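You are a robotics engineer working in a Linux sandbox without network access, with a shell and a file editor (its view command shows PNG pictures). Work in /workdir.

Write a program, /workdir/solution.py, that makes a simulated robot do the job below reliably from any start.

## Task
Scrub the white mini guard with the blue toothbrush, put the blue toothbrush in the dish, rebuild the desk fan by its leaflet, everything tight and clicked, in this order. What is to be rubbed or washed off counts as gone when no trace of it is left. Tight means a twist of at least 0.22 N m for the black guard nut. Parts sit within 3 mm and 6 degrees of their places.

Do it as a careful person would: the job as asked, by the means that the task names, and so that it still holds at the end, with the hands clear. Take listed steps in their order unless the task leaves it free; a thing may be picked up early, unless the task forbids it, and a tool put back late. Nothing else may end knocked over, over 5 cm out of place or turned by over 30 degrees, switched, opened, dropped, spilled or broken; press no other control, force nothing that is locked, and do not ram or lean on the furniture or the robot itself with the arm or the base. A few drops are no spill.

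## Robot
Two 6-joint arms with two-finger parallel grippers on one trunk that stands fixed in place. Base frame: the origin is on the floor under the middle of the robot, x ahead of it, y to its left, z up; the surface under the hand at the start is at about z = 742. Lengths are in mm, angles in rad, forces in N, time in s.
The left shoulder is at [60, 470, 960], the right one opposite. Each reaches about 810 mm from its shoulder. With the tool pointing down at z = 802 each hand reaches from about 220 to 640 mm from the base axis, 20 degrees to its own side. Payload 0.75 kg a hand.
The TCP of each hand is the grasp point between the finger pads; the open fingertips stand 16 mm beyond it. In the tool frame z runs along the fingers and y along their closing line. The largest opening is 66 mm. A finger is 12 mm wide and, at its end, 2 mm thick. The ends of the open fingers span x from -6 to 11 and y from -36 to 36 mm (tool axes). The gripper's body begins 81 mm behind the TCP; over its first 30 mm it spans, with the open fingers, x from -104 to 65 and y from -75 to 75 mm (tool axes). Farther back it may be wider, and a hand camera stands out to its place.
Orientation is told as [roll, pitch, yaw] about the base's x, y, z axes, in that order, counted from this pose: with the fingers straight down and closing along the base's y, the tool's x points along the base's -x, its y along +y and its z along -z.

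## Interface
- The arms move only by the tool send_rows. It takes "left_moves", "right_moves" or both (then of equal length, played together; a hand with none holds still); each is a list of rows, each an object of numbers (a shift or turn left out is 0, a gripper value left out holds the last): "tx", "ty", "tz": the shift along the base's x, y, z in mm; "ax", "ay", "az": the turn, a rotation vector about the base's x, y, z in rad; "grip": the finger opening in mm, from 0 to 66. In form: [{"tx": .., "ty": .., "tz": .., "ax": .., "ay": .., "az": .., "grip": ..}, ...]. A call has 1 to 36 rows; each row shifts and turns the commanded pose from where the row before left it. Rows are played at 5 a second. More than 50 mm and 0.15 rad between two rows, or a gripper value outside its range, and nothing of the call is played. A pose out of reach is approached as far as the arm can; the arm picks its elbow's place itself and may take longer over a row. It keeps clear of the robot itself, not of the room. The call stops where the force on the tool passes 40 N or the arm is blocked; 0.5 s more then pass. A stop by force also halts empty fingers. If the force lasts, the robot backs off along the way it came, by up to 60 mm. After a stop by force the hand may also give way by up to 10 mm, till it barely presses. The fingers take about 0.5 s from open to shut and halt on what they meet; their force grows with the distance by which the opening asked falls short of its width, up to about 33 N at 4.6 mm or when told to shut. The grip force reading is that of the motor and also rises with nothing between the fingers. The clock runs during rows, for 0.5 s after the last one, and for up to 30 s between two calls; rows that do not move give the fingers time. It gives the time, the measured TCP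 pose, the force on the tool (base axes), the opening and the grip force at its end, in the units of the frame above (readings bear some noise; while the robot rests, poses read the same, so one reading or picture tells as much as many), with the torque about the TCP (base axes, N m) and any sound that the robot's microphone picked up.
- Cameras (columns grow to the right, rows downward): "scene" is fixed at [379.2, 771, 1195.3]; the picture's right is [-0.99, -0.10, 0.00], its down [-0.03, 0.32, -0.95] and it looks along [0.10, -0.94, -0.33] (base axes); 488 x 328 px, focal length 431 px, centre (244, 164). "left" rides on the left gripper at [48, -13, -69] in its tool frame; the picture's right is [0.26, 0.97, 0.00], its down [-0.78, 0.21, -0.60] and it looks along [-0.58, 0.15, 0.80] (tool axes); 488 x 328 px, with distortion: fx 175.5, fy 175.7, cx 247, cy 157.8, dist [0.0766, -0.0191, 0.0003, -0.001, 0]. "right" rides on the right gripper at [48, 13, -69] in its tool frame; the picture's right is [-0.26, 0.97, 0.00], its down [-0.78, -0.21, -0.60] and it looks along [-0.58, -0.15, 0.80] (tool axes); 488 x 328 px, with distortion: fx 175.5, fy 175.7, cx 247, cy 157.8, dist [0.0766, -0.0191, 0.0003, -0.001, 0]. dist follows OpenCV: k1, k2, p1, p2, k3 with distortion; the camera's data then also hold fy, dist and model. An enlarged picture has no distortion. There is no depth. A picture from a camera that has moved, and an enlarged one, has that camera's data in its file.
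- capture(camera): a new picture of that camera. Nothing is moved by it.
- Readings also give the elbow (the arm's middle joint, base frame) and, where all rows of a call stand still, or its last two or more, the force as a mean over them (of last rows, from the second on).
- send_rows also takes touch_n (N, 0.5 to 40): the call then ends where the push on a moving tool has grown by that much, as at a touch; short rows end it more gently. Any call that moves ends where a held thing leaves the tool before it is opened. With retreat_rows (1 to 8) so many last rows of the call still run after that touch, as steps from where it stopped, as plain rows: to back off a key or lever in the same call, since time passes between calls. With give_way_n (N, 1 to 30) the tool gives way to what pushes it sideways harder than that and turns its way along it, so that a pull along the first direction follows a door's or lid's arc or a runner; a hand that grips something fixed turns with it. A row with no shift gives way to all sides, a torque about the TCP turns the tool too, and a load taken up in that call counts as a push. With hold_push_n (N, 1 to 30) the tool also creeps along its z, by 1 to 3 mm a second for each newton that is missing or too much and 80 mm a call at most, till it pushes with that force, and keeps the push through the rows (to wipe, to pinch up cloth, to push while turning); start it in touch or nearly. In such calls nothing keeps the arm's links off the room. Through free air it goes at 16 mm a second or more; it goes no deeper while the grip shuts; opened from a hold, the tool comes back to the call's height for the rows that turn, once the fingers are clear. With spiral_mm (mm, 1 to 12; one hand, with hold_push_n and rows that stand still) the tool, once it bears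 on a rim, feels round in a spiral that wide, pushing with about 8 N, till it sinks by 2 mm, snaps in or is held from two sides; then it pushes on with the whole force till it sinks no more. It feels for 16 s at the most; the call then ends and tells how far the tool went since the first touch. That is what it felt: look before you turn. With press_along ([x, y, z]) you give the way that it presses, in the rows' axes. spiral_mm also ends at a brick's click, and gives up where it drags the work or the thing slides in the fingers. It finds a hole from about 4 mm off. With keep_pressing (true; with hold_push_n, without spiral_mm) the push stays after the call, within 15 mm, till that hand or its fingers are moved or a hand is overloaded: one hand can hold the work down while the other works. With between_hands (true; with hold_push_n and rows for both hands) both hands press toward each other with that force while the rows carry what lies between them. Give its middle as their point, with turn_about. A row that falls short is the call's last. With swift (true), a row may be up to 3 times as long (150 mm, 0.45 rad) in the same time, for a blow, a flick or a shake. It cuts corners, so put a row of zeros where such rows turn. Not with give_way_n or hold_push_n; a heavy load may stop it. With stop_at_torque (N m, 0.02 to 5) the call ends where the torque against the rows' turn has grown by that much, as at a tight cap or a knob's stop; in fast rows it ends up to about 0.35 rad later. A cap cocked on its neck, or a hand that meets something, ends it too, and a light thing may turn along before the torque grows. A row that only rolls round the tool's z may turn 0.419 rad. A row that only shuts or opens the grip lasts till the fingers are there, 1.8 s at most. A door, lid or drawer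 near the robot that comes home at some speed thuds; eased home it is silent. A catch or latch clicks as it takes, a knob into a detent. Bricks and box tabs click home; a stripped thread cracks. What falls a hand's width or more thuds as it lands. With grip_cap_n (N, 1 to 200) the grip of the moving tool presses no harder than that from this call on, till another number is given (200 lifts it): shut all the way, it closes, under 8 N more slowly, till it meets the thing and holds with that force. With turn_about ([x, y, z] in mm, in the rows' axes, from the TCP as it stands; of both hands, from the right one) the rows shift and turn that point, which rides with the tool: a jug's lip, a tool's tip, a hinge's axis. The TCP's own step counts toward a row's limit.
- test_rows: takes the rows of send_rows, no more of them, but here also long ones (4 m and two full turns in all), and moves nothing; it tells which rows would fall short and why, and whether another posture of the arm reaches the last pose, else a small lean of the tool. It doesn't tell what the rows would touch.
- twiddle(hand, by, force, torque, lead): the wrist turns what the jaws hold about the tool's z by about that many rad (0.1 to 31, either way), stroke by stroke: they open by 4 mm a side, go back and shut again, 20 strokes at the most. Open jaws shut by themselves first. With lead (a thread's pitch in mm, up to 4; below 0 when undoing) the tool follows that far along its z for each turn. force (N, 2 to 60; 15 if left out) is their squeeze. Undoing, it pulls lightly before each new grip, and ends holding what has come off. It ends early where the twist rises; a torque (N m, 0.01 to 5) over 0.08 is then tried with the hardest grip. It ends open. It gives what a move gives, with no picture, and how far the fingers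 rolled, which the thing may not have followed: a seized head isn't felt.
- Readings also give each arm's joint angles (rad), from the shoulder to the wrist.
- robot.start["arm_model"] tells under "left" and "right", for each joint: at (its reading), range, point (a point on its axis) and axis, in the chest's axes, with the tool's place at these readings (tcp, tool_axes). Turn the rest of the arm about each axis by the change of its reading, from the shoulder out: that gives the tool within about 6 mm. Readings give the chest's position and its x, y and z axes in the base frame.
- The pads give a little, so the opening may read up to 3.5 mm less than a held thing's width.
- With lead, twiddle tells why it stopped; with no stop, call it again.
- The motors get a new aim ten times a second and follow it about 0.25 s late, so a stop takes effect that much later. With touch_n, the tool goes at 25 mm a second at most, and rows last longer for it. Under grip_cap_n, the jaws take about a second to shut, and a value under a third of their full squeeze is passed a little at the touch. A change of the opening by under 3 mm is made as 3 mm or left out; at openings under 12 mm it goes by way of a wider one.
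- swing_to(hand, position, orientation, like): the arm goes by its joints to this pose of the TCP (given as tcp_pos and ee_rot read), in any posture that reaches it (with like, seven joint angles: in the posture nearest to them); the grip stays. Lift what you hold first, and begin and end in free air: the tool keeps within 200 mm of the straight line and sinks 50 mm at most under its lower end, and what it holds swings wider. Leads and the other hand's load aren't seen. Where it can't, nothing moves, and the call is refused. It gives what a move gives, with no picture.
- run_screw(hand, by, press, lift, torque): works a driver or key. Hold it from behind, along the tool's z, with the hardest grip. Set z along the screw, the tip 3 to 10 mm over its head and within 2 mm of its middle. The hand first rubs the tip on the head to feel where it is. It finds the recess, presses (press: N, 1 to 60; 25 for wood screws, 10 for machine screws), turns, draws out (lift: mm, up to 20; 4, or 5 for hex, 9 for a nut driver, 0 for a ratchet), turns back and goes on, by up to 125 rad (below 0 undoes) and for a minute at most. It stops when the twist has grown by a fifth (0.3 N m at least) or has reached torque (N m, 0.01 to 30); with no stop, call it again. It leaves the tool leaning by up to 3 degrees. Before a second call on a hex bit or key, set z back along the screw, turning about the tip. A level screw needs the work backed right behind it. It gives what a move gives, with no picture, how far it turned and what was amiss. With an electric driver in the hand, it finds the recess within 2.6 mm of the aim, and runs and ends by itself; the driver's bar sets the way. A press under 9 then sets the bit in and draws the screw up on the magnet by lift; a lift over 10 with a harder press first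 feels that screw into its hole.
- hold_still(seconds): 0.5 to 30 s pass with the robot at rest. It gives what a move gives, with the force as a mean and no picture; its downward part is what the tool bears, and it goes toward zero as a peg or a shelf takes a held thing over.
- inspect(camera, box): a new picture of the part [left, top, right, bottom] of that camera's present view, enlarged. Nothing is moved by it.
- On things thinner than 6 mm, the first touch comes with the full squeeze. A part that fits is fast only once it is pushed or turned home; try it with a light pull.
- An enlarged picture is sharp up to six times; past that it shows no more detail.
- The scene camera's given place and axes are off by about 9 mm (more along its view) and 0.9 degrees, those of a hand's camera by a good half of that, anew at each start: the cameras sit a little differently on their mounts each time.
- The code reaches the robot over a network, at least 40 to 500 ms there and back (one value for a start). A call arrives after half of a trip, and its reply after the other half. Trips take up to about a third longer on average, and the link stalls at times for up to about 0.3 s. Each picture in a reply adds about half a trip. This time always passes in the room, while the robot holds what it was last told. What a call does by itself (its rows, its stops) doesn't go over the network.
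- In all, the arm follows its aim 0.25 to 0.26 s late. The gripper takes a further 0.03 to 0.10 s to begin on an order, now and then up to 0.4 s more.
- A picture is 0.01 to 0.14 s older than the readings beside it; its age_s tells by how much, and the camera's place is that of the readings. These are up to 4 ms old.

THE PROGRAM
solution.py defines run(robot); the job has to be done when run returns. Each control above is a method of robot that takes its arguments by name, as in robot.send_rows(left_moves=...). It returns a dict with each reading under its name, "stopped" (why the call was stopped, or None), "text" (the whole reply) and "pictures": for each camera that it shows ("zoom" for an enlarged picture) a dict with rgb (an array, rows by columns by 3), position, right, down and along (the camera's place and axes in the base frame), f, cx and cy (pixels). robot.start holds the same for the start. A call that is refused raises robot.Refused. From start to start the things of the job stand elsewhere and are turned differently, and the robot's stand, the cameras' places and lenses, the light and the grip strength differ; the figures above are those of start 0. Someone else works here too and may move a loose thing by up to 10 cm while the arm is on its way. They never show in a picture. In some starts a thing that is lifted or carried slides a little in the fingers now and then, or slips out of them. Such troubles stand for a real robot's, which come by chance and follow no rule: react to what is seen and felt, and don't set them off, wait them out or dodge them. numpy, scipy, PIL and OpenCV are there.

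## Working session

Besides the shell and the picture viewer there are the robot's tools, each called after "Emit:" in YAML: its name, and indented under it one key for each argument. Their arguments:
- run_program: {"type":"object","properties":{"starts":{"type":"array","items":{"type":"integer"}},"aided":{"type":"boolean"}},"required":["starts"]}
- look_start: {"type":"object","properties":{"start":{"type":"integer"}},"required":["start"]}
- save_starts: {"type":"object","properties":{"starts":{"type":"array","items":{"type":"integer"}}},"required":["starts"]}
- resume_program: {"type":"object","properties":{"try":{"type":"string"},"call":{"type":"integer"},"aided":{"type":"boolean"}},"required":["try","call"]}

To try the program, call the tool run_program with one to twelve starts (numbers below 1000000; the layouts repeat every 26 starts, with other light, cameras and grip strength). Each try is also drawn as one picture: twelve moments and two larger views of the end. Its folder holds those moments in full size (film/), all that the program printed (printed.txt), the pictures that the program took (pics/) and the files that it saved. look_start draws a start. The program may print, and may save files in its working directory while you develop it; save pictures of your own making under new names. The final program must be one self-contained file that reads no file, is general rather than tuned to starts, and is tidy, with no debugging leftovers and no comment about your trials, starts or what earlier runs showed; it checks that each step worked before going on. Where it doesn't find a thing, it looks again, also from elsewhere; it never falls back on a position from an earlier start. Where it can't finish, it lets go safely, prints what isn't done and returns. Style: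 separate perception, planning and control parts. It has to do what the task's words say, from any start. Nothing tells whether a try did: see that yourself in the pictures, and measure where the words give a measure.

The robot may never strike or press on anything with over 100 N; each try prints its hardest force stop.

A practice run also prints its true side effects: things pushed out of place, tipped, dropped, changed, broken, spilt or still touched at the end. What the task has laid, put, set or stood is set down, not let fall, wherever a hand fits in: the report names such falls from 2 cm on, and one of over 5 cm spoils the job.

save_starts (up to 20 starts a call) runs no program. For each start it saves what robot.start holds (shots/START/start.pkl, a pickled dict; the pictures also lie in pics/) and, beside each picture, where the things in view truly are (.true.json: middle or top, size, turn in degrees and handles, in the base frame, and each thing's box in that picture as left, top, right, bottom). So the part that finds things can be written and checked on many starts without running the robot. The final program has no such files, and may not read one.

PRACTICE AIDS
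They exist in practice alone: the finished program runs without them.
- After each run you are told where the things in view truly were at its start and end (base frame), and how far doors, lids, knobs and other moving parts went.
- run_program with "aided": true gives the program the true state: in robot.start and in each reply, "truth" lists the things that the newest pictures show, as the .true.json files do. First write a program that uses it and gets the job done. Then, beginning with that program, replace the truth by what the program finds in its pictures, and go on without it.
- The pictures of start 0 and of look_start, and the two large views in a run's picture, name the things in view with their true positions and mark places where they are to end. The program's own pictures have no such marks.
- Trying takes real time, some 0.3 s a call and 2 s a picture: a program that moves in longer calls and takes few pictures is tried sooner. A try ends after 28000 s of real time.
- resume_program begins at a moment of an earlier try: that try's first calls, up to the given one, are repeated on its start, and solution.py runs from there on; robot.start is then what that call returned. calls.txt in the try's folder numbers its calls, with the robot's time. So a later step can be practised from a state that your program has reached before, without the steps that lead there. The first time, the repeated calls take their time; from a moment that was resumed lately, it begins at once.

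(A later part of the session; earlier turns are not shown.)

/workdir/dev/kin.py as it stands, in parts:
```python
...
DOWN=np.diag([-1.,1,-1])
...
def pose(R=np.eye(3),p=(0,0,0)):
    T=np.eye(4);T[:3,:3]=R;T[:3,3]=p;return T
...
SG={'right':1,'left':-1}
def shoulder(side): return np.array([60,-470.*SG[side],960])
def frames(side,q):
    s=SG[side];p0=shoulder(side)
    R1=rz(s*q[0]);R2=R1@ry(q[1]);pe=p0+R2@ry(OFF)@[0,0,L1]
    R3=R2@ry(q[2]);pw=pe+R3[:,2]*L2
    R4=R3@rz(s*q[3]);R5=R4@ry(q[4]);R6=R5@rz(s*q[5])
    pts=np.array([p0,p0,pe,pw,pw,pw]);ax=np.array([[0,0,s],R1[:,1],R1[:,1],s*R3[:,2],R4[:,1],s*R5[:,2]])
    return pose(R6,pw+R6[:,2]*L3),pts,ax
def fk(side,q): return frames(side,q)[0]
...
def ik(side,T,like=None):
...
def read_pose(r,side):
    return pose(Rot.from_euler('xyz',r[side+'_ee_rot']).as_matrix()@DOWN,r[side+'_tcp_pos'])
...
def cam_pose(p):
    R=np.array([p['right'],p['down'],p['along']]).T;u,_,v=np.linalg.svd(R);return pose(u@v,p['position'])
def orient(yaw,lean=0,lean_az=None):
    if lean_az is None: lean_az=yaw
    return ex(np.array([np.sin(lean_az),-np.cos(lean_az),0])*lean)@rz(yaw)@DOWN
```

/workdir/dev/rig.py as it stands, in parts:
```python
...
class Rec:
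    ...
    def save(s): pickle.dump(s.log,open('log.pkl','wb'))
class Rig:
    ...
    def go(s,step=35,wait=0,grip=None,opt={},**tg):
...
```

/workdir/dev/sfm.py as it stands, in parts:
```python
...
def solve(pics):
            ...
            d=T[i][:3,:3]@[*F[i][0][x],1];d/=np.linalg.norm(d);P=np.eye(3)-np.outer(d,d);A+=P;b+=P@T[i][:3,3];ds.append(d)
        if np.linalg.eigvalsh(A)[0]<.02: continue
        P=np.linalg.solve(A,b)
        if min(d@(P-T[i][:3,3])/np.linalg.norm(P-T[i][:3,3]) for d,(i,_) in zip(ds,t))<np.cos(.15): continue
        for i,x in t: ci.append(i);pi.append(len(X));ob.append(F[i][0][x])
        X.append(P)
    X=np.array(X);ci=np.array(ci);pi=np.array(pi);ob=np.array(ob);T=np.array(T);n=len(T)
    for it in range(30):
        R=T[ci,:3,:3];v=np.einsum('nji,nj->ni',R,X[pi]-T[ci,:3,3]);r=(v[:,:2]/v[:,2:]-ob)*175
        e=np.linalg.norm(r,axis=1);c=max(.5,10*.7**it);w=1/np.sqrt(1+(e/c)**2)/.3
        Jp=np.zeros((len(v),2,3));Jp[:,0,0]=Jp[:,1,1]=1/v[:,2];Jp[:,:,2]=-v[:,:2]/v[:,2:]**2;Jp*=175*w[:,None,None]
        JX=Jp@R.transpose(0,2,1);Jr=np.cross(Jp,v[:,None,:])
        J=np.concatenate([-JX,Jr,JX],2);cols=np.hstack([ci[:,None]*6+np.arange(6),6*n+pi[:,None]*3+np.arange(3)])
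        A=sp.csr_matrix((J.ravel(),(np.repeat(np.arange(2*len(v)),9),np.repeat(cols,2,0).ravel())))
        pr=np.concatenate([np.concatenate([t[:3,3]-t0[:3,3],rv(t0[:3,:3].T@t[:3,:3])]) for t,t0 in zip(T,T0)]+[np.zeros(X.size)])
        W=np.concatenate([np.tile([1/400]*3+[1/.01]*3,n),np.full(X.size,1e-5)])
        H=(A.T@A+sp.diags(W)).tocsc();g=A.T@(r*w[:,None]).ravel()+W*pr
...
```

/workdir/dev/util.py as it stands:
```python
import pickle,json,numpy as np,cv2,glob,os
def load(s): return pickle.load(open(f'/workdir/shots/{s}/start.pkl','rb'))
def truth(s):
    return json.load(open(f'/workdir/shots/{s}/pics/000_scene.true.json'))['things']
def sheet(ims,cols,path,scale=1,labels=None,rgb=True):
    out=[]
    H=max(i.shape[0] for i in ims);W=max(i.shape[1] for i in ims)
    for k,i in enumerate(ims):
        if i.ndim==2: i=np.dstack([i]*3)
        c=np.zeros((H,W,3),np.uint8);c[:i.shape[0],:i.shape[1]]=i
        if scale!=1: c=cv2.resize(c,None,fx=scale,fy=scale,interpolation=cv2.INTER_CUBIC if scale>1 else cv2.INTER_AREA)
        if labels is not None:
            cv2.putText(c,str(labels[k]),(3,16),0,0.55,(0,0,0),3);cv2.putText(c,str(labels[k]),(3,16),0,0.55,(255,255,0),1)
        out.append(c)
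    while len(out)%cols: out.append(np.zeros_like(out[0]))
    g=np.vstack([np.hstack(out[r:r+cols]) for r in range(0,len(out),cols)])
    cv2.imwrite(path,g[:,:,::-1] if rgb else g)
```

```bash
cd /workdir/dev; cat > an3.py <<'E'
from util import *;from kin import *
from scipy.optimize import least_squares
np.set_printoptions(precision=1,suppress=True,linewidth=200)
def gtorque(h,q):
    T,p,a=frames(h,q);R=T[:3,:3]
    ms=[(1,.8,p[1]+(p[2]-p[1])*.7),(2,.75,p[2]+(p[3]-p[2])*.62),(5,.85,p[3]+R@[6,0,75])]
    return np.array([sum(np.cross(c-p[j],[0,0,-9.81*m])@a[j] for k,m,c in ms if k>=j) for j in range(6)])/1000
mount={}
for h in SG:
    Cs=[inv(read_pose(load(s),h))@cam_pose(load(s)['pictures'][h]) for s in range(40)]
    mount[h]=pose(ex(np.mean([rv(c[:3,:3]) for c in Cs],0)),np.mean([c[:3,3] for c in Cs],0))
    if __name__=='__main__': print(h,mount[h][:3,3].tolist(),rv(mount[h][:3,:3]).tolist())
if __name__=='__main__':
 for s in range(4):
  pics,T,X,cnt,o=pickle.load(open(f'../runs/006_start{s}/sfm.pkl','rb'))
  Q=np.array([ik(p['side'],cam_pose(p)@inv(mount[p['side']])) for p in pics]);G=np.array([gtorque(p['side'],q) for p,q in zip(pics,Q)])
  D=np.zeros_like(Q);D[2:]=np.clip((Q[2:]-Q[:-2])/.02,-1,1)
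  for mode in (0,1,2,3):
    def res(x):
        S=pose(ex(x[3:6]/1000),x[:3]);out=[]
        for p,t,q,g,d in zip(pics,T,Q,G,D):
            y=x[7:].reshape(2,-1)[int(p['side']=='left')]
            dq=y[6:12]+(mode>0)*y[12:18]*g+(mode>1)*y[18:24]*np.tanh(g/.05)+(mode>2)*y[24:30]*d
            C=fk(p['side'],q+dq/1000)@pose(ex(y[3:6]/1000))@pose(p=y[:3])@mount[p['side']]
            t=S@pose(t[:3,:3],(t[:3,3]-[450,0,1050])*(1+x[6]/1000));t[:3,3]+=[450,0,1050]
            out.append([*(t[:3,3]-C[:3,3]),*rv(t[:3,:3]@C[:3,:3].T)*400])
        return np.concatenate([np.ravel(out),x[7:]/100])
    o=least_squares(res,np.zeros(67),loss='soft_l1',max_nfev=8)
    r=o.fun[:6*len(pics)].reshape(-1,6)*[1,1,1,2.5,2.5,2.5]
    print(s,mode,'res',r.std(0),'mad',np.median(np.abs(r),0)*1.48,o.x[:7])
  for y in o.x[7:].reshape(2,-1): print('   mount',y[:6],'off',y[6:12],'\n     flex',y[12:18],'play',y[18:24],'dir',y[24:])
E
time python3 an3.py
```

```text
right [47.76585730445526, 12.728238952480638, -68.96164814535821] [-0.44827014836896256, -0.582302351770429, 1.759135632229265]
left [47.51397152882522, -12.676666083870154, -68.37921708071346] [-0.5436605775342335, -0.41818881052582785, 1.2639746987496947]
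0 0 res [1.2 1.9 1.2 4.8 5.9 3.8] mad [1.1 1.8 0.8 5.4 6.7 3.4] [ 0.5  4.5 -0.5  7.4 -1.9 12.4  0.4]
0 1 res [1.1 1.7 1.5 6.8 4.9 3.8] mad [1.  1.6 1.2 8.3 5.6 3.6] [ 0.5  4.4 -1.6  7.8 -0.6 12.5  0.6]
0 2 res [1.4 1.8 1.3 6.8 9.  4. ] mad [ 1.2  1.8  1.   4.7 11.5  3.6] [ 0.5  4.2 -1.4  9.4 -0.5 12.1  0.7]
0 3 res [1.3 1.8 1.2 6.6 8.8 4. ] mad [ 1.2  1.8  1.1  5.  10.   4. ] [ 0.4  4.3 -1.4  9.3 -0.9 12.1  0.9]
   mount [-3.9 -0.1 11.2  9.  -8.  -8.6] off [ 10.3  -3.3   0.1 -34.   -7.2  -8.6] 
     flex [ 0.   0.1 -0.3  1.2  0.   0.2] play [ 0.  -3.3  0.1  7.4  1.7  3.4] dir [-0.2  0.1 -0.5  0.1 -0.9 -1. ]
   mount [ 5.5  1.2 -8.3 10.8  0.4  8.2] off [-0.9  2.9 -0.2 22.   9.4 -8.2] 
     flex [ 0.   0.2 -1.2 -0.1  0.8  0. ] play [ 0.   2.9 -0.2 -0.7  5.6  0.8] dir [ 0.6 -0.2  0.9  0.4  0.9  1.1]
1 0 res [0.7 1.1 1.  7.9 8.2 7.4] mad [ 0.8  1.3  0.9 11.7  7.7  7.2] [  1.7   0.9   5.4  -2.  -10.2   2.6  -5.8]
1 1 res [0.6 0.6 0.7 4.9 5.3 4.4] mad [ 0.6  0.7  0.7 15.8  5.2  3.7] [  4.1   2.3   5.3   3.1 -19.7   2.4  -4.9]
1 2 res [1.  1.1 1.  4.5 7.6 7.7] mad [ 0.7  1.3  0.9 11.5  9.   7.6] [  3.9   0.7  11.8  -2.2 -19.    2.6  -7.7]
1 3 res [1.  1.1 1.  4.5 7.4 7.5] mad [ 0.8  1.2  0.8 12.1  9.1  7.9] [  3.8   0.9  11.6  -2.2 -19.    2.5  -7.5]
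   mount [-0.7  0.3  2.2 -9.9 -6.2 10.2] off [ -8.4  -2.   -1.7  27.1 -10.2  10.2] 
     flex [-0.  -0.8 -6.1 -0.3 -0.9 -0.1] play [-0.  -2.  -1.7 -4.7 -5.3 -2.2] dir [ 1.3  0.   0.1 -1.4 -2.1  0.6]
   mount [  1.1  -2.6  -1.3  18.6 -10.5  -6.5] off [-9.1 -0.4 -1.5 28.7 -6.4  6.5] 
     flex [ 0.  -0.9 -6.  -0.  -1.1 -0.1] play [-0.  -0.4 -1.5  0.2 -6.2 -1.1] dir [ 0.6 -0.5 -0.5 -0.7  0.2  0.4]
2 0 res [ 1.2  2.2  1.1  5.3 10.5  8.8] mad [ 1.1  2.1  1.   6.   7.5 11.4] [-2.3  0.6 -4.  -9.3  1.8 -5.6 -1.6]
2 1 res [ 1.1  2.2  1.1  5.9 10.5  9.4] mad [ 1.   1.9  1.   6.1  8.5 13.6] [-3.6  1.2 -6.9 -9.5  7.1 -5.2 -0.7]
2 2 res [ 1.1  2.2  1.1  6.6 10.1  9.4] mad [ 1.   1.9  1.   6.8  7.4 13. ] [-3.6  1.2 -6.8 -9.7  7.1 -5.2 -0.9]
2 3 res [ 1.1  2.2  1.1  6.6 10.1  9.7] mad [ 1.1  1.8  1.   7.1  7.4 13.3] [-3.5  1.2 -6.9 -9.6  7.1 -5.3 -1.2]
   mount [  2.6   3.6  -4.1  -0.2  -1.  -25.2] off [ 15.2   0.5   0.4  -0.5   4.5 -25.2] 
     flex [0.  0.7 1.4 0.5 0.1 0. ] play [0.  0.5 0.4 2.7 1.7 0.6] dir [ 1.3 -0.9 -0.  -0.7  0.2 -1.4]
   mount [ -2.3   1.4   6.6 -10.9   2.3   7. ] off [  7.2   0.2   1.1 -28.    2.3  -7. ] 
     flex [ 0.   0.2  4.5  0.1  0.3 -0. ] play [ 0.   0.2  1.1 -0.7  2.  -0.6] dir [-1.   0.4 -0.6  1.2 -0.4  0.3]
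3 0 res [0.5 1.2 0.7 1.9 1.7 0.8] mad [0.5 0.9 0.7 4.2 1.8 0.7] [-5.2  0.2 -1.5 -2.3  4.6 25.5 15.9]
3 1 res [0.6 0.8 0.7 3.4 2.2 1.7] mad [0.5 0.8 0.7 6.9 2.1 0.8] [-4.7  0.6  0.4  0.6 -1.8 19.1 10.2]
3 2 res [0.5 0.8 0.7 2.8 2.2 1.6] mad [0.5 0.7 0.6 5.3 1.9 0.8] [-4.8  0.6  0.2  0.1 -1.5 19.1 10.5]
3 3 res [0.5 0.8 0.7 2.8 2.3 1.7] mad [0.4 0.7 0.7 4.7 2.  0.9] [-4.8  0.6  0.1 -0.1 -1.5 19.1 10.3]
   mount [  4.2  -3.2   2.7   1.1  -1.9 -17.9] off [  1.3  -1.2  -0.2   9.5   2.7 -17.9] 
     flex [ 0.  -0.4 -0.5 -0.1 -0.1  0.1] play [ 0.  -1.2 -0.2 -0.5  0.2  1.9] dir [ 0.1 -0.6 -0.4 -0.1 -0.   0.3]
   mount [ 11.4  -3.   -0.8   9.9   0.6 -17.8] off [-1.4 -0.4 -0.3 14.8  4.4 17.8] 
     flex [-0.  -0.8 -1.  -0.9 -0.5  0.1] play [ 0.  -0.4 -0.3 -1.4 -0.5  0.9] dir [-0.4 -0.2  0.1  1.  -0.4 -0. ]
real	1m25.046s
user	1m36.719s
sys	0m0.148s
```

```bash
cd /workdir/dev; python3 - <<'E'
s=open('an3.py').read()
s=s.replace("o=least_squares(res,np.zeros(67),loss='soft_l1',max_nfev=8)","""x=np.zeros(67);r0=res(x);J=np.array([res(e)-r0 for e in np.eye(67)]).T
    for it in range(8):
        w=1/(1+(r0/(2 if it>1 else 1e3))**2)**.5;x=x-np.linalg.lstsq(J*w[:,None],r0*w,rcond=None)[0];r0=res(x)
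    class o: pass
    o.x=x;o.fun=r0""")
open('an3.py','w').write(s)
E
time python3 an3.py
```

```text
right [47.76585730445526, 12.728238952480638, -68.96164814535821] [-0.44827014836896256, -0.582302351770429, 1.759135632229265]
left [47.51397152882522, -12.676666083870154, -68.37921708071346] [-0.5436605775342335, -0.41818881052582785, 1.2639746987496947]
0 0 res [0.3 0.3 0.6 0.6 1.3 0.6] mad [0.2 0.3 0.4 0.5 0.9 0.5] [  0.2   5.9   1.4  -5.1 -10.5  12.5   5.9]
0 1 res [0.3 0.3 0.6 0.6 1.3 0.6] mad [0.3 0.3 0.4 0.6 0.9 0.5] [ 0.2  5.8  1.  -5.1 -9.7 12.3  6. ]
0 2 res [0.3 0.3 0.6 0.6 1.3 0.6] mad [0.3 0.3 0.4 0.6 1.  0.5] [ 0.2  5.8  1.  -5.1 -9.8 12.3  6. ]
0 3 res [0.3 0.3 0.6 0.5 1.3 0.6] mad [0.2 0.3 0.4 0.5 0.9 0.5] [ 0.1  5.8  1.  -5.1 -9.7 12.2  6. ]
   mount [-4.4  0.1  4.4  1.1 -3.2 -2.3] off [ 17.8  -2.3  -5.1 -51.2  -6.5  -2.3] 
     flex [ 0.   0.2  2.3  3.6 -8.4 -1.5] play [ 0.  -2.3 -5.1 -0.   0.7  0.6] dir [ 0.1 -0.2 -0.2 -0.4 -0.2 -0.1]
   mount [ 8.  -0.4 -3.3  6.  -3.3 14.9] off [-13.   -0.3  -4.   36.5  13.1 -14.9] 
     flex [ 0.   0.   0.   0.7 -1.2 -4.7] play [ 0.  -0.3 -4.  -0.1  0.8  0. ] dir [ 0.   0.1 -0.  -0.1  0.1  0.1]
1 0 res [0.6 0.4 0.6 1.1 1.2 0.9] mad [0.5 0.4 0.6 0.8 1.  0.9] [  4.6   2.6   0.3  -1.7 -10.7   3.1  -3.1]
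1 1 res [0.5 0.4 0.6 1.1 1.1 0.8] mad [0.4 0.3 0.5 0.9 1.  0.7] [  4.7   2.6   0.9  -1.9 -11.7   3.3  -3.4]
1 2 res [0.5 0.4 0.6 1.2 1.1 0.8] mad [0.4 0.3 0.5 0.9 1.  0.7] [  4.7   2.6   0.9  -1.9 -11.7   3.3  -3.4]
1 3 res [0.5 0.4 0.6 1.2 1.1 0.8] mad [0.4 0.3 0.5 0.8 0.9 0.6] [  4.6   2.6   0.9  -1.9 -11.7   3.2  -3.5]
   mount [-0.8  0.   3.1  0.5 -1.1  2.6] off [-13.   -0.   -1.2  40.7 -37.3   2.6] 
     flex [ 0.  -0.2 -0.3 -2.3 -4.   0.6] play [ 0.  -0.  -1.2 -0.4 -0.2 -0.4] dir [ 0.1 -0.2 -0.5 -0.1 -0.5 -0.1]
   mount [ 1.5 -2.4 -0.3 12.4 -6.7  4.6] off [-22.6  -1.9 -13.1  54.1 -35.   -4.5] 
     flex [  0.   -0.1   6.9  -2.1 -13.6   3. ] play [  0.   -1.9 -13.1   0.    0.3  -0.1] dir [ 0.   0.  -0.1  0.1 -0.1 -0.1]
2 0 res [0.5 0.4 0.6 1.  1.5 0.9] mad [0.5 0.3 0.5 0.9 1.1 0.8] [-1.  -1.3 -6.8  5.1  2.5  1.  -1.3]
2 1 res [0.5 0.4 0.6 0.9 1.3 0.9] mad [0.4 0.4 0.4 0.7 1.  0.7] [-0.9 -1.6 -7.4  5.2  3.4  0.6 -1.5]
2 2 res [0.5 0.4 0.6 0.9 1.3 0.9] mad [0.4 0.4 0.4 0.7 1.  0.7] [-0.9 -1.6 -7.3  5.2  3.4  0.6 -1.5]
2 3 res [0.5 0.4 0.6 0.9 1.3 0.8] mad [0.4 0.4 0.5 0.7 1.  0.7] [-0.9 -1.6 -7.3  5.3  3.4  0.7 -1.5]
   mount [  3.3   2.2   3.    6.9  -1.2 -34.7] off [ -4.4   0.7   3.2  23.9   4.  -34.7] 
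     flex [ 0.   0.1 -0.6 11.1  5.6  0.2] play [ 0.   0.7  3.2 -0.4 -0.2 -1.6] dir [-0.1 -0.2 -0.3  0.1 -0.  -0. ]
   mount [-4.2  0.1  5.9  7.7 -5.6 -8.1] off [ 19.8   4.4   0.8 -63.7  19.9   8.1] 
     flex [-0.  -0.2  0.6  3.3 -2.   7.2] play [ 0.   4.4  0.8 -0.1  0.2 -1.8] dir [ 0.1  0.   0.2 -0.1 -0.1 -0. ]
3 0 res [0.4 0.4 0.6 0.5 1.3 0.6] mad [0.3 0.3 0.4 0.5 1.2 0.6] [-3.9  0.2 -1.6 -3.2  5.1 21.5 14.9]
3 1 res [0.4 0.3 0.6 0.5 1.3 0.5] mad [0.3 0.2 0.4 0.5 1.1 0.5] [-3.8  0.1 -1.6 -3.3  5.2 21.5 14.8]
3 2 res [0.4 0.3 0.6 0.5 1.3 0.5] mad [0.3 0.3 0.4 0.5 1.  0.5] [-3.8  0.1 -1.6 -3.4  5.3 21.5 14.8]
3 3 res [0.4 0.3 0.6 0.5 1.3 0.5] mad [0.3 0.2 0.4 0.5 1.  0.5] [-3.8  0.1 -1.6 -3.3  5.5 21.5 14.7]
   mount [  4.1  -3.2   2.6   2.1  -1.1 -23.2] off [ -6.2   0.5   1.2  14.1   9.6 -23.2] 
     flex [ 0.  -0.1 -2.5  3.5  6.1  4.2] play [ 0.   0.5  1.2 -0.3  0.1 -1.8] dir [-0.1 -0.1 -0.3  0.1  0.3  0.1]
   mount [ 10.9  -2.9  -0.1   9.3   0.8 -17.2] off [-4.5 -1.9 -5.6 17.5  4.  17.2] 
     flex [-0.  -0.1  2.8 -0.8 -6.7  1.4] play [ 0.  -1.9 -5.6  0.2  0.8 -1. ] dir [-0.1 -0.1 -0.2  0.  -0.  -0. ]
real	0m13.570s
user	0m16.570s
sys	0m0.172s
```

```bash
cd /workdir
mkdir -p src; cat > src/10_geometry.py <<'E'
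# ======================================================================
# Geometry and arm kinematics
# ======================================================================

UP = np.array([0.0, 0.0, 1.0])
TOOL_DOWN = np.diag([-1.0, 1.0, -1.0])
SIDES = ("left", "right")
TABLE_Z = 742.0


def rot_y(a):
    c, s = math.cos(a), math.sin(a)
    return np.array([[c, 0, s], [0, 1, 0], [-s, 0, c]])


def rot_z(a):
    c, s = math.cos(a), math.sin(a)
    return np.array([[c, -s, 0], [s, c, 0], [0, 0, 1]])


def rot(vector):
    return cv2.Rodrigues(np.array(vector, float))[0]


def rotvec(R):
    return Rotation.from_matrix(R).as_rotvec()


def pose(R=None, p=(0, 0, 0)):
    T = np.eye(4)
    if R is not None:
        T[:3, :3] = R
    T[:3, 3] = p
    return T


def inverse(T):
    return pose(T[:3, :3].T, -T[:3, :3].T @ T[:3, 3])


def apply(T, points):
    return np.asarray(points, float) @ T[:3, :3].T + T[:3, 3]


def shifted(T, shift):
    return pose(T[:3, :3], T[:3, 3] + shift)


def nudged(T, twist):
    """T shifted by twist[:3] and turned about its own origin by twist[3:], in base axes."""
    return pose(rot(twist[3:]) @ T[:3, :3], T[:3, 3] + twist[:3])


def difference(A, B):
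    """The twist that takes B to A."""
    return np.concatenate([A[:3, 3] - B[:3, 3], rotvec(A[:3, :3] @ B[:3, :3].T)])


def norm(v):
    return np.linalg.norm(v, axis=-1)


def unit(v):
    v = np.asarray(v, float)
    return v / np.maximum(np.linalg.norm(v, axis=-1, keepdims=True), 1e-9)


def wrap(angle, period=2 * math.pi):
    return (angle + period / 2) % period - period / 2


def heading(angle):
    return np.array([math.cos(angle), math.sin(angle), 0.0])


def bearing(v):
    return math.atan2(v[1], v[0])


def yaw_of(T):
    return bearing(T[:3, 0])


def tilt_of(T):
    return math.acos(np.clip(T[2, 2], -1, 1))


def upright(p, yaw=0.0):
    return pose(rot_z(yaw), p)


def tool_rotation(yaw, lean=0.0):
    """Fingers closing level and across `yaw`, their tips leaning that way by `lean`."""
    return rot_z(yaw) @ rot_y(-lean) @ TOOL_DOWN


class Kinematics:
    """One arm: its nominal chain, and the joint and camera errors that calibration finds."""

    UPPER_ARM, ELBOW_SET, FOREARM, HAND = 305.85, 0.19595, 300.0, 199.8
    LOW = np.array([-3.05, -1.81, 0.04, -3.05, -1.83, -3.05])
    HIGH = np.array([3.05, 1.22, 3.10, 3.05, 2.19, 3.05])
    CAMERA_MOUNT = {"left": ([-0.5437, -0.4182, 1.2640], [47.7, -12.7, -68.7]),
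                    "right": ([-0.4483, -0.5823, 1.7591], [47.7, 12.7, -68.7])}

    def __init__(self, side):
        self.sign = 1 if side == "right" else -1
        self.shoulder = np.array([60.0, -470.0 * self.sign, 960.0])
        turn, place = self.CAMERA_MOUNT[side]
        self.nominal_mount = pose(rot(turn), place)
        self.joint_error = np.zeros(6)
        self.mount_error = np.zeros(6)

    @property
    def mount(self):
        return nudged(self.nominal_mount, self.mount_error)

    def chain(self, q):
        """The tool pose, and a point on and the direction of each joint axis."""
        s = self.sign
        waist = rot_z(s * q[0])
        elbow = self.shoulder + waist @ rot_y(q[1] + self.ELBOW_SET)[:, 2] * self.UPPER_ARM
        forearm = waist @ rot_y(q[1] + q[2])
        wrist = elbow + forearm[:, 2] * self.FOREARM
        rolled = forearm @ rot_z(s * q[3])
        tool = rolled @ rot_y(q[4]) @ rot_z(s * q[5])
        points = np.array([self.shoulder, self.shoulder, elbow, wrist, wrist, wrist])
        axes = np.array([s * UP, waist[:, 1], waist[:, 1], s * forearm[:, 2], rolled[:, 1], s * tool[:, 2]])
        return pose(tool, wrist + tool[:, 2] * self.HAND), points, axes

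    def forward(self, q):
        return self.chain(q)[0]

    def jacobian(self, q, point=None):
        tool, points, axes = self.chain(q)
        point = tool[:3, 3] if point is None else point
        return np.vstack([np.cross(axes, point - points).T, axes.T])

    def stretch(self, T):
        """Distance from the shoulder to the wrist at this tool pose."""
        return norm(T[:3, 3] - T[:3, 2] * self.HAND - self.shoulder)

    def joints(self, T):
        """Joint angles for a tool pose; out of reach, those of the stretched arm."""
        s, a, b = self.sign, self.UPPER_ARM, self.FOREARM
        w = T[:3, 3] - T[:3, 2] * self.HAND - self.shoulder
        bend = math.acos(max(-1.0, min(1.0, (w @ w - a * a - b * b) / (2 * a * b))))
        lift = math.atan2(math.hypot(w[0], w[1]), w[2]) - math.atan2(b * math.sin(bend), a + b * math.cos(bend))
        M = (rot_z(bearing(w)) @ rot_y(lift + bend)).T @ T[:3, :3]
        return np.array([s * bearing(w), lift - self.ELBOW_SET, bend + self.ELBOW_SET,
                         s * math.atan2(M[1, 2], M[0, 2]), math.acos(max(-1.0, min(1.0, M[2, 2]))),
                         s * math.atan2(M[2, 1], -M[2, 0])])

    def to_true(self, read):
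        return self.forward(self.joints(read) + self.joint_error)

    def to_read(self, true):
        return self.forward(self.joints(true) - self.joint_error)


E
cat > src/20_views.py <<'E'
# ======================================================================
# Perception: pictures and self-calibration
# ======================================================================

class Lens:
    """Maps between rays in a camera's frame and pixel indices."""

    def __init__(self, picture):
        self.focal = np.array([picture["f"], picture.get("fy", picture["f"])], float)
        self.centre = np.array([picture["cx"], picture["cy"]], float) - 0.5
        self.dist = np.array(picture["dist"], float) if picture.get("dist") is not None else None
        self.size = np.array(picture["rgb"].shape[1::-1])

    def project(self, v):
        n = v[..., :2] / np.maximum(v[..., 2:], 1e-3)
        if self.dist is not None:
            k1, k2, p1, p2, _ = self.dist
            x, y = np.clip(n[..., 0], -3, 3), np.clip(n[..., 1], -3, 3)
            r2 = np.minimum(x * x + y * y, 3.5)
            n = n * (1 + k1 * r2 + k2 * r2 * r2)[..., None] + np.stack(
                [2 * p1 * x * y + p2 * (r2 + 2 * x * x), p1 * (r2 + 2 * y * y) + 2 * p2 * x * y], -1)
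        return n * self.focal + self.centre

    def rays(self, pixels):
        n = (np.asarray(pixels, float).reshape(-1, 2) - self.centre) / self.focal
        if self.dist is not None and len(n):
            n = cv2.undistortPointsIter(n[:, None], np.eye(3), self.dist, None, None, (3, 50, 1e-9))[:, 0]
        return np.column_stack([n, np.ones(len(n))])


class View:
    """A hand camera's picture, placed by the calibrated kinematics of its arm."""

    def __init__(self, picture, kin, opening):
        self.rgb = np.ascontiguousarray(picture["rgb"], np.uint8)
        self.lens = Lens(picture)
        self.kin = kin
        self.opening = opening
        u, _, vt = np.linalg.svd(np.array([picture["right"], picture["down"], picture["along"]], float).T)
        self.read_joints = kin.joints(pose(u @ vt, picture["position"]) @ inverse(kin.nominal_mount))
        self.place()

    def place(self, reading_noise=0.0):
        self.joints = self.read_joints + self.kin.joint_error + reading_noise
        self.tool = self.kin.forward(self.joints)
        self.camera = self.tool @ self.kin.mount
        self.eye = self.camera[:3, 3]

    def to_camera(self, points):
        return (np.asarray(points, float) - self.eye) @ self.camera[:3, :3]

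    def project(self, points):
        return self.lens.project(self.to_camera(points))

    def directions(self, pixels):
        return unit(self.lens.rays(pixels) @ self.camera[:3, :3].T)

    def on_level(self, pixels, z):
        """Where the rays through these pixels meet the height z."""
        d = self.directions(pixels)
        return self.eye + d * ((z - self.eye[2]) / np.minimum(d[:, 2:], -1e-3))


def view_features(view):
    grey = cv2.cvtColor(view.rgb, cv2.COLOR_RGB2GRAY)
    sift = cv2.SIFT_create(900, contrastThreshold=0.015, enable_precise_upscale=True)
    keys, descriptors = sift.detectAndCompute(grey, view.clear_of_fingers().astype(np.uint8))
    if len(keys) < 2:
        return np.zeros((0, 3)), np.zeros((0, 128), np.float32)
    return view.lens.rays([k.pt for k in keys]), np.sqrt(descriptors / descriptors.sum(1, keepdims=True))


def match_features(first, second):
    """Index pairs of the features that two views share."""
    if min(len(first[0]), len(second[0])) < 20:
        return []
    likeness = first[1] @ second[1].T
    rows = np.arange(len(likeness))
    best = likeness.argmax(1)
    mutual = likeness.argmax(0)[best] == rows
    nearest = 1 - likeness[rows, best]
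    likeness[rows, best] = 0
    a = np.flatnonzero(mutual & (nearest < 0.55 * (1 - likeness.max(1))))
    if len(a) < 18:
        return []
    _, fits = cv2.findEssentialMat(first[0][a, :2], second[0][best[a], :2], np.eye(3), cv2.RANSAC, 0.99, 0.004, 300)
    if fits is None or fits.sum() < 15:
        return []
    return [(i, best[i]) for i in a[fits[:, 0] > 0]]


def feature_tracks(views):
    """Scene points seen in several views: first guesses, and (view, point, x, y) for each sighting."""
    features = [view_features(v) for v in views]
    first = np.cumsum([0] + [len(f[0]) for f in features])
    links = np.array([(first[i] + a, first[j] + b) for i in range(len(views)) for j in range(i)
                      for a, b in match_features(features[i], features[j])]).reshape(-1, 2)
    graph = sparse.coo_matrix((np.ones(len(links)), links.T), shape=(first[-1], first[-1]))
    labels = connected_components(graph, directed=False)[1]
    rays = np.vstack([f[0] for f in features])
    owner = np.repeat(np.arange(len(views)), np.diff(first))
    points, sightings = [], []
    for label in np.flatnonzero(np.bincount(labels) >= 3):
        members = np.flatnonzero(labels == label)
        if len(set(owner[members])) < max(3, len(members) - 1):
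            continue
        eyes = np.array([views[i].eye for i in owner[members]])
        along = unit([views[owner[m]].camera[:3, :3] @ rays[m] for m in members])
        across = np.eye(3) - along[:, :, None] * along[:, None, :]
        if np.linalg.eigvalsh(across.sum(0))[0] < 0.02:
            continue
        point = np.linalg.solve(across.sum(0), np.einsum("nij,nj->i", across, eyes))
        if (unit(point - eyes) * along).sum(1).min() > math.cos(0.2):
            sightings += [(owner[m], len(points), *rays[m, :2]) for m in members]
            points.append(point)
    return np.array(points), np.array(sightings)


JOINT_ERROR_SPREAD = [0.02, 0.01, 0.02, 0.06, 0.04, 0.06]
MOUNT_ERROR_SPREAD = [5.0, 5.0, 5.0, 0.008, 0.008, 0.008]
READING_NOISE = 0.0005


def calibrate(views, arms):
    """Bundle adjustment of both arms' joint offsets and camera mounts.

    Returns the standard deviation, in mm, that is left in the cameras' places on the hands.
    """
    points, sightings = feature_tracks(views)
    if len(points) < 50:
        return math.inf
    vi, pi, seen = sightings[:, 0].astype(int), sightings[:, 1].astype(int), sightings[:, 2:]
    n, shared = len(views), 12 * len(arms)
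    noise = np.zeros((n, 6))
    prior = 1 / np.array((JOINT_ERROR_SPREAD + MOUNT_ERROR_SPREAD) * len(arms) + [READING_NOISE] * 6 * n) ** 2
    focal = np.array([v.lens.focal[0] for v in views])[vi]
    rows = np.arange(len(vi) + 1)
    for iteration in range(22):
        chain = np.zeros((n, 6, len(prior)))
        for i, view in enumerate(views):
            k = 12 * arms.index(view.kin)
            moves = view.kin.jacobian(view.joints, view.eye)
            chain[i, :, k:k + 6] = chain[i, :, shared + 6 * i:shared + 6 * i + 6] = moves
            chain[i, :3, k + 6:k + 9] = chain[i, 3:, k + 9:k + 12] = view.tool[:3, :3]
        chain = chain.reshape(6 * n, -1)
        cameras = np.array([v.camera for v in views])[vi]
        reach = points[pi] - cameras[:, :3, 3]
        local = np.einsum("nji,nj->ni", cameras[:, :3, :3], reach)
        depth = np.maximum(local[:, 2:], 20.0)
        miss = (local[:, :2] / depth - seen) * focal[:, None]
        weight = 1 / np.sqrt(1 + (norm(miss) / max(0.4, 15 * 0.7 ** iteration)) ** 2) / 0.25
        slope = np.concatenate([np.tile(np.eye(2), (len(vi), 1, 1)), -(local[:, :2] / depth)[:, :, None]], 2)
        by_point = slope @ cameras[:, :3, :3].transpose(0, 2, 1) * (focal * weight / depth[:, 0])[:, None, None]
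        by_camera = np.concatenate([-by_point, np.cross(by_point, reach[:, None, :])], 2)
        A = sparse.bsr_matrix((by_camera, vi, rows), shape=(2 * len(vi), 6 * n))
        B = sparse.bsr_matrix((by_point, pi, rows), shape=(2 * len(vi), 3 * len(points)))
        blocks = np.tile(1e-5 * np.eye(3), (len(points), 1, 1))
        np.add.at(blocks, pi, by_point.transpose(0, 2, 1) @ by_point)
        spread = sparse.bsr_matrix((np.linalg.inv(blocks), rows[:len(points)], rows[:len(points) + 1]))
        r = (miss * weight[:, None]).ravel()
        coupling = A.T @ B
        H = chain.T @ (A.T @ A - coupling @ spread @ coupling.T).toarray() @ chain + np.diag(prior)
        now = np.concatenate([np.r_[a.joint_error, a.mount_error] for a in arms] + [noise.ravel()])
        step = -np.linalg.solve(H, chain.T @ (A.T @ r - coupling @ (spread @ (B.T @ r))) + prior * now)
        points -= (spread @ (B.T @ r + coupling.T @ (chain @ step))).reshape(-1, 3)
        noise += step[shared:].reshape(n, 6)
        for arm, change in zip(arms, step[:shared].reshape(-1, 2, 6)):
            arm.joint_error = arm.joint_error + change[0]
            arm.mount_error = arm.mount_error + change[1]
        for view, jitter in zip(views, noise):
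            view.place(jitter)
    return float(np.sqrt(np.diag(np.linalg.inv(H))[:shared].reshape(-1, 12)[:, 6:9].max()))


E
cat > src/00_head.py <<'E'
"""Scrub the white guard, put the toothbrush in the dish and rebuild the desk fan."""

import math

import cv2
import numpy as np
from scipy import ndimage, sparse
from scipy.sparse.csgraph import connected_components
from scipy.spatial.transform import Rotation


E
cat > dev/S.py <<'E'
import os
os.environ.setdefault('OMP_NUM_THREADS','1');os.environ.setdefault('OPENBLAS_NUM_THREADS','1')
import glob as _g
for _f in sorted(_g.glob('/workdir/src/*.py')): exec(compile(open(_f).read(),_f,'exec'),globals())
np.set_printoptions(precision=2,suppress=True,linewidth=200)
cv2.setNumThreads(1)
E
cd dev; cat > an4.py <<'E'
from S import *
import pickle,time
for s in range(4):
    pics,T,X,cnt,o=pickle.load(open(f'../runs/006_start{s}/sfm.pkl','rb'))
    big=[i for i in range(50) if i%5 not in (1,2)]
    out=[]
    for sub in (big,big[:15],big[15:]):
        K={h:Kinematics(h) for h in SIDES};V=[]
        for i in sub:
            for p in pics[2*i:2*i+2]:
                v=View(p,K[p['side']],66);v.clear_of_fingers=lambda m=p['mask']:m;V.append(v)
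        t=time.time();sd=calibrate(V,list(K.values()))
        print(s,len(sub),'%.2f %.1fs'%(sd,time.time()-t),*[np.r_[k.joint_error*1000,k.mount_error*[1,1,1,1e3,1e3,1e3]].round(1) for k in K.values()])
E
python3 an4.py
```

```text
0 30 0.45 16.2s [-14.7  -2.   -8.1  35.7  13.5 -30.1   8.3   0.1  -3.2   5.9  -3.3   0.2] [ 18.6  -2.2  -4.1 -51.   -8.1  -5.2  -4.6   0.1   4.5   1.6  -2.5  -0.3]
0 15 0.46 5.3s [-14.4  -1.4  -9.1  35.   14.2 -29.8   8.4   0.2  -3.    6.2  -3.9   0.2] [ 18.6  -1.1  -4.7 -50.7  -8.   -4.8  -4.5  -0.1   4.4   1.8  -3.2  -0.2]
0 15 0.46 4.8s [-14.8  -4.4  -6.6  35.2  13.3 -30.4   8.3   0.1  -3.2   5.6  -3.2   0.3] [ 18.8  -3.7  -4.3 -51.2  -7.4  -5.5  -4.4   0.1   4.6   1.7  -2.6  -0.3]
1 30 0.40 17.0s [-22.1  -0.2  -1.7  52.8 -35.8  -7.4   2.4  -2.    0.3  12.4  -6.7   0.3] [-14.    1.9  -4.4  41.6 -37.8   6.1  -0.4  -0.1   2.7  -0.9  -1.4   0.1]
1 15 0.44 5.0s [-22.7   0.3  -2.   51.5 -35.9  -6.9   2.4  -1.8   0.3  12.9  -6.8   0.3] [-13.8   2.6  -4.7  42.1 -38.4   5.9  -0.8  -0.3   3.2  -0.3  -1.4   0.1]
1 15 0.42 5.0s [-23.    0.2  -1.4  53.7 -36.3  -8.5   2.2  -1.9   0.6  12.4  -6.3   0.3] [-14.8   2.7  -5.2  41.8 -37.5   5.5  -0.5   0.2   2.4  -0.8  -0.5   0.1]
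2 30 0.41 16.5s [ 19.1   2.9   5.2 -64.8  20.2  14.8  -3.8   0.9   5.3   8.3  -5.6  -0.3] [ -1.7  -1.5   5.3  22.2   2.5 -66.6   3.2   2.7   3.2   7.6  -0.6  -1.4]
2 15 0.44 5.1s [ 19.3   2.9   4.2 -64.3  21.1  15.2  -3.8   0.6   5.4   8.8  -6.   -0.2] [ -2.4  -2.8   6.9  22.1   1.4 -67.3   3.    2.8   3.5   7.4  -0.3  -1.4]
2 15 0.44 5.0s [ 17.3   0.5   8.6 -64.   19.6  13.7  -3.8   1.    5.    8.2  -5.8  -0.2] [ -0.7  -1.7   4.9  21.9   3.  -66.6   2.7   2.8   3.1   7.7  -0.1  -1.4]
3 30 0.47 12.5s [-5.7 -4.5  0.4 17.7  3.6 33.1 11.1 -2.4 -0.6  9.7  0.6 -0.7] [ -4.9  -1.3  -5.2  13.5   8.3 -43.9   4.   -3.1   3.2   2.3  -1.   -0.3]
3 15 0.49 3.7s [-4.7 -4.4  0.5 17.   3.2 33.5 10.8 -2.3 -0.4 10.2  0.5 -0.7] [ -5.6  -1.6  -4.1  13.4   8.3 -43.3   3.7  -2.9   2.6   2.2  -0.4  -0.3]
3 15 0.48 3.9s [-6.7 -4.7  0.1 17.9  4.2 32.5 11.1 -2.3 -0.7  9.7  1.  -0.7] [ -4.5  -2.   -5.   13.5   8.3 -43.7   3.7  -3.2   3.2   2.6  -0.4  -0.3]
```

```bash
cd /workdir; cat > solution.py <<'E'
import sys;sys.path.insert(0,'/workdir/dev')
from rig import *
def run(robot):
    g=Rig(robot);rng=np.random.default_rng(1)
    for h in SG:
        p=[330,-SG[h]*220,1020]
        r=g.r.swing_to(hand=h,position=p,orientation=[0,0,0]);g.cmd[h]=pose(DOWN,p)
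    for i in range(6):
        g.r.hold_still(seconds=.5);g.r.capture(camera='right')
    def rand(h):
        while True:
            s=SG[h]
            p=np.array([rng.uniform(300,620),-s*rng.uniform(130,330),rng.uniform(930,1000)])
            az=np.arctan2(*(p-shoulder(h))[1::-1])
            T=pose(orient(rng.uniform(-.6,1.6)*s,rng.uniform(0,.5),az+rng.uniform(-.8,.8)),p)
            q=ik(h,T)
            if q is not None and q[2]>.5 and q[4]>.4 and abs(q[5])<2.8: return T
    for i in range(6):
        tg={h:rand(h) for h in SG};q={h:ik(h,tg[h]) for h in SG}
        g.go(**tg,grip=[0,20,40,30,10,50][i])
        for h in SG: g.r.capture(camera=h)
        seq=[-30,-15,0,15,30,15,0,-15] if i else list(range(0,-25,-3))+list(range(-21,25,3))+list(range(21,-15,-3))
        for d in seq:
            g.go(**{h:fk(h,q[h]+d/1000*np.array([1,1,-1,1,1,1])) for h in SG})
    g.r.save()
E
```

```text
(no output)
```

Emit:
run_program:
  starts: [0,3]

```text
start 0: the program ran to its end; ended at 87 s after 109 calls; force stops 0; side effects: none; picture: runs/007_start0/film.png
truly, at the start (base frame, mm): blue toothbrush middle [476.0, -334.0, 759.0], turned -175.0 degrees; white mini guard middle [397.0, 80.0, 769.0], turned -89.0 degrees; dish top [325.0, -221.0, 746.0], turned -90.0 degrees; teal front guard middle [675.0, -211.0, 765.0], turned -180.0 degrees; black guard nut middle [682.0, 174.0, 749.0], turned -88.0 degrees; yellow impeller middle [648.0, 53.0, 762.0], turned 84.0 degrees; orange rim cap middle [534.0, -99.0, 750.0], turned -162.0 degrees; orange rim cap middle [442.0, -86.0, 750.0], turned -86.0 degrees; dish middle [325.0, -221.0, 748.0], turned -90.0 degrees; yellow shaft cap middle [368.0, 251.0, 753.0], turned 90.0 degrees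; brass thumb nut middle [315.0, 250.0, 749.0], turned 90.0 degrees; white thermal fuse middle [368.0, 306.0, 754.0], turned -90.0 degrees; front motor shield middle [450.0, 281.0, 756.0], turned -90.0 degrees; brass thumb nut middle [315.0, 302.0, 749.0], turned 90.0 degrees; rotor middle [565.0, 271.0, 820.0], turned 90.0 degrees; brush rest middle [447.0, -336.0, 752.0], turned -85.0 degrees
truly, at the end (base frame, mm): blue toothbrush middle [476.0, -334.0, 759.0], turned -175.0 degrees; white mini guard middle [397.0, 80.0, 769.0], turned -89.0 degrees; dish top [325.0, -221.0, 746.0], turned -90.0 degrees; teal front guard middle [675.0, -211.0, 765.0], turned -180.0 degrees; black guard nut middle [682.0, 174.0, 749.0], turned -88.0 degrees; yellow impeller middle [648.0, 53.0, 762.0], turned 84.0 degrees; orange rim cap middle [534.0, -99.0, 750.0], turned -162.0 degrees; orange rim cap middle [442.0, -86.0, 750.0], turned -86.0 degrees; rotor middle [565.0, 271.0, 820.0], turned 90.0 degrees; drilled block middle [565.0, 271.0, 764.0], turned 90.0 degrees; dish middle [325.0, -221.0, 748.0], turned -90.0 degrees; front motor shield middle [450.0, 281.0, 756.0], turned -90.0 degrees; brush rest middle [447.0, -336.0, 752.0], turned -85.0 degrees; yellow shaft cap middle [368.0, 251.0, 753.0], turned 90.0 degrees; fan motor leaflet middle [744.0, 466.0, 875.0], turned -90.0 degrees; white thermal fuse middle [368.0, 306.0, 754.0], turned -90.0 degrees

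start 3: the program ran to its end; ended at 137 s after 109 calls; force stops 0; side effects: none; picture: runs/007_start3/film.png
truly, at the start (base frame, mm): blue toothbrush middle [512.0, -199.0, 759.0], turned -180.0 degrees; white mini guard middle [416.0, 224.0, 769.0], turned -7.0 degrees; dish top [325.0, -71.0, 746.0], turned -90.0 degrees; teal front guard middle [675.0, -61.0, 765.0], turned -180.0 degrees; black guard nut middle [604.0, 319.0, 749.0], turned 92.0 degrees; yellow impeller middle [687.0, 193.0, 762.0], turned 110.0 degrees; orange rim cap middle [490.0, 57.0, 750.0], turned 98.0 degrees; orange rim cap middle [438.0, -129.0, 750.0], turned 83.0 degrees; dish middle [325.0, -71.0, 748.0], turned -90.0 degrees; brush rest middle [483.0, -199.0, 752.0], turned -90.0 degrees; yellow shaft cap middle [368.0, 401.0, 753.0], turned 90.0 degrees; brass thumb nut middle [315.0, 400.0, 749.0], turned 90.0 degrees; brass thumb nut middle [315.0, 452.0, 749.0], turned 90.0 degrees; white thermal fuse middle [368.0, 456.0, 754.0], turned -90.0 degrees; front motor shield middle [450.0, 431.0, 756.0], turned -90.0 degrees; brown lead middle [493.0, -336.0, 751.0]
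truly, at the end (base frame, mm): blue toothbrush middle [512.0, -199.0, 759.0], turned -180.0 degrees; white mini guard middle [416.0, 224.0, 769.0], turned -7.0 degrees; dish top [325.0, -71.0, 746.0], turned -90.0 degrees; teal front guard middle [675.0, -61.0, 765.0], turned -180.0 degrees; black guard nut middle [604.0, 319.0, 749.0], turned 92.0 degrees; yellow impeller middle [687.0, 193.0, 762.0], turned 110.0 degrees; orange rim cap middle [438.0, -129.0, 750.0], turned 83.0 degrees; rotor middle [565.0, 421.0, 820.0], turned 90.0 degrees; brush rest middle [483.0, -199.0, 752.0], turned -90.0 degrees; brown lead middle [493.0, -336.0, 751.0]; drilled block middle [565.0, 421.0, 764.0], turned 90.0 degrees; dish middle [325.0, -71.0, 748.0], turned -90.0 degrees; blue lead middle [565.0, -335.0, 751.0]; front motor shield middle [450.0, 431.0, 756.0], turned -90.0 degrees; yellow shaft cap middle [368.0, 401.0, 753.0], turned 90.0 degrees; white lead middle [637.0, -336.0, 751.0]
```

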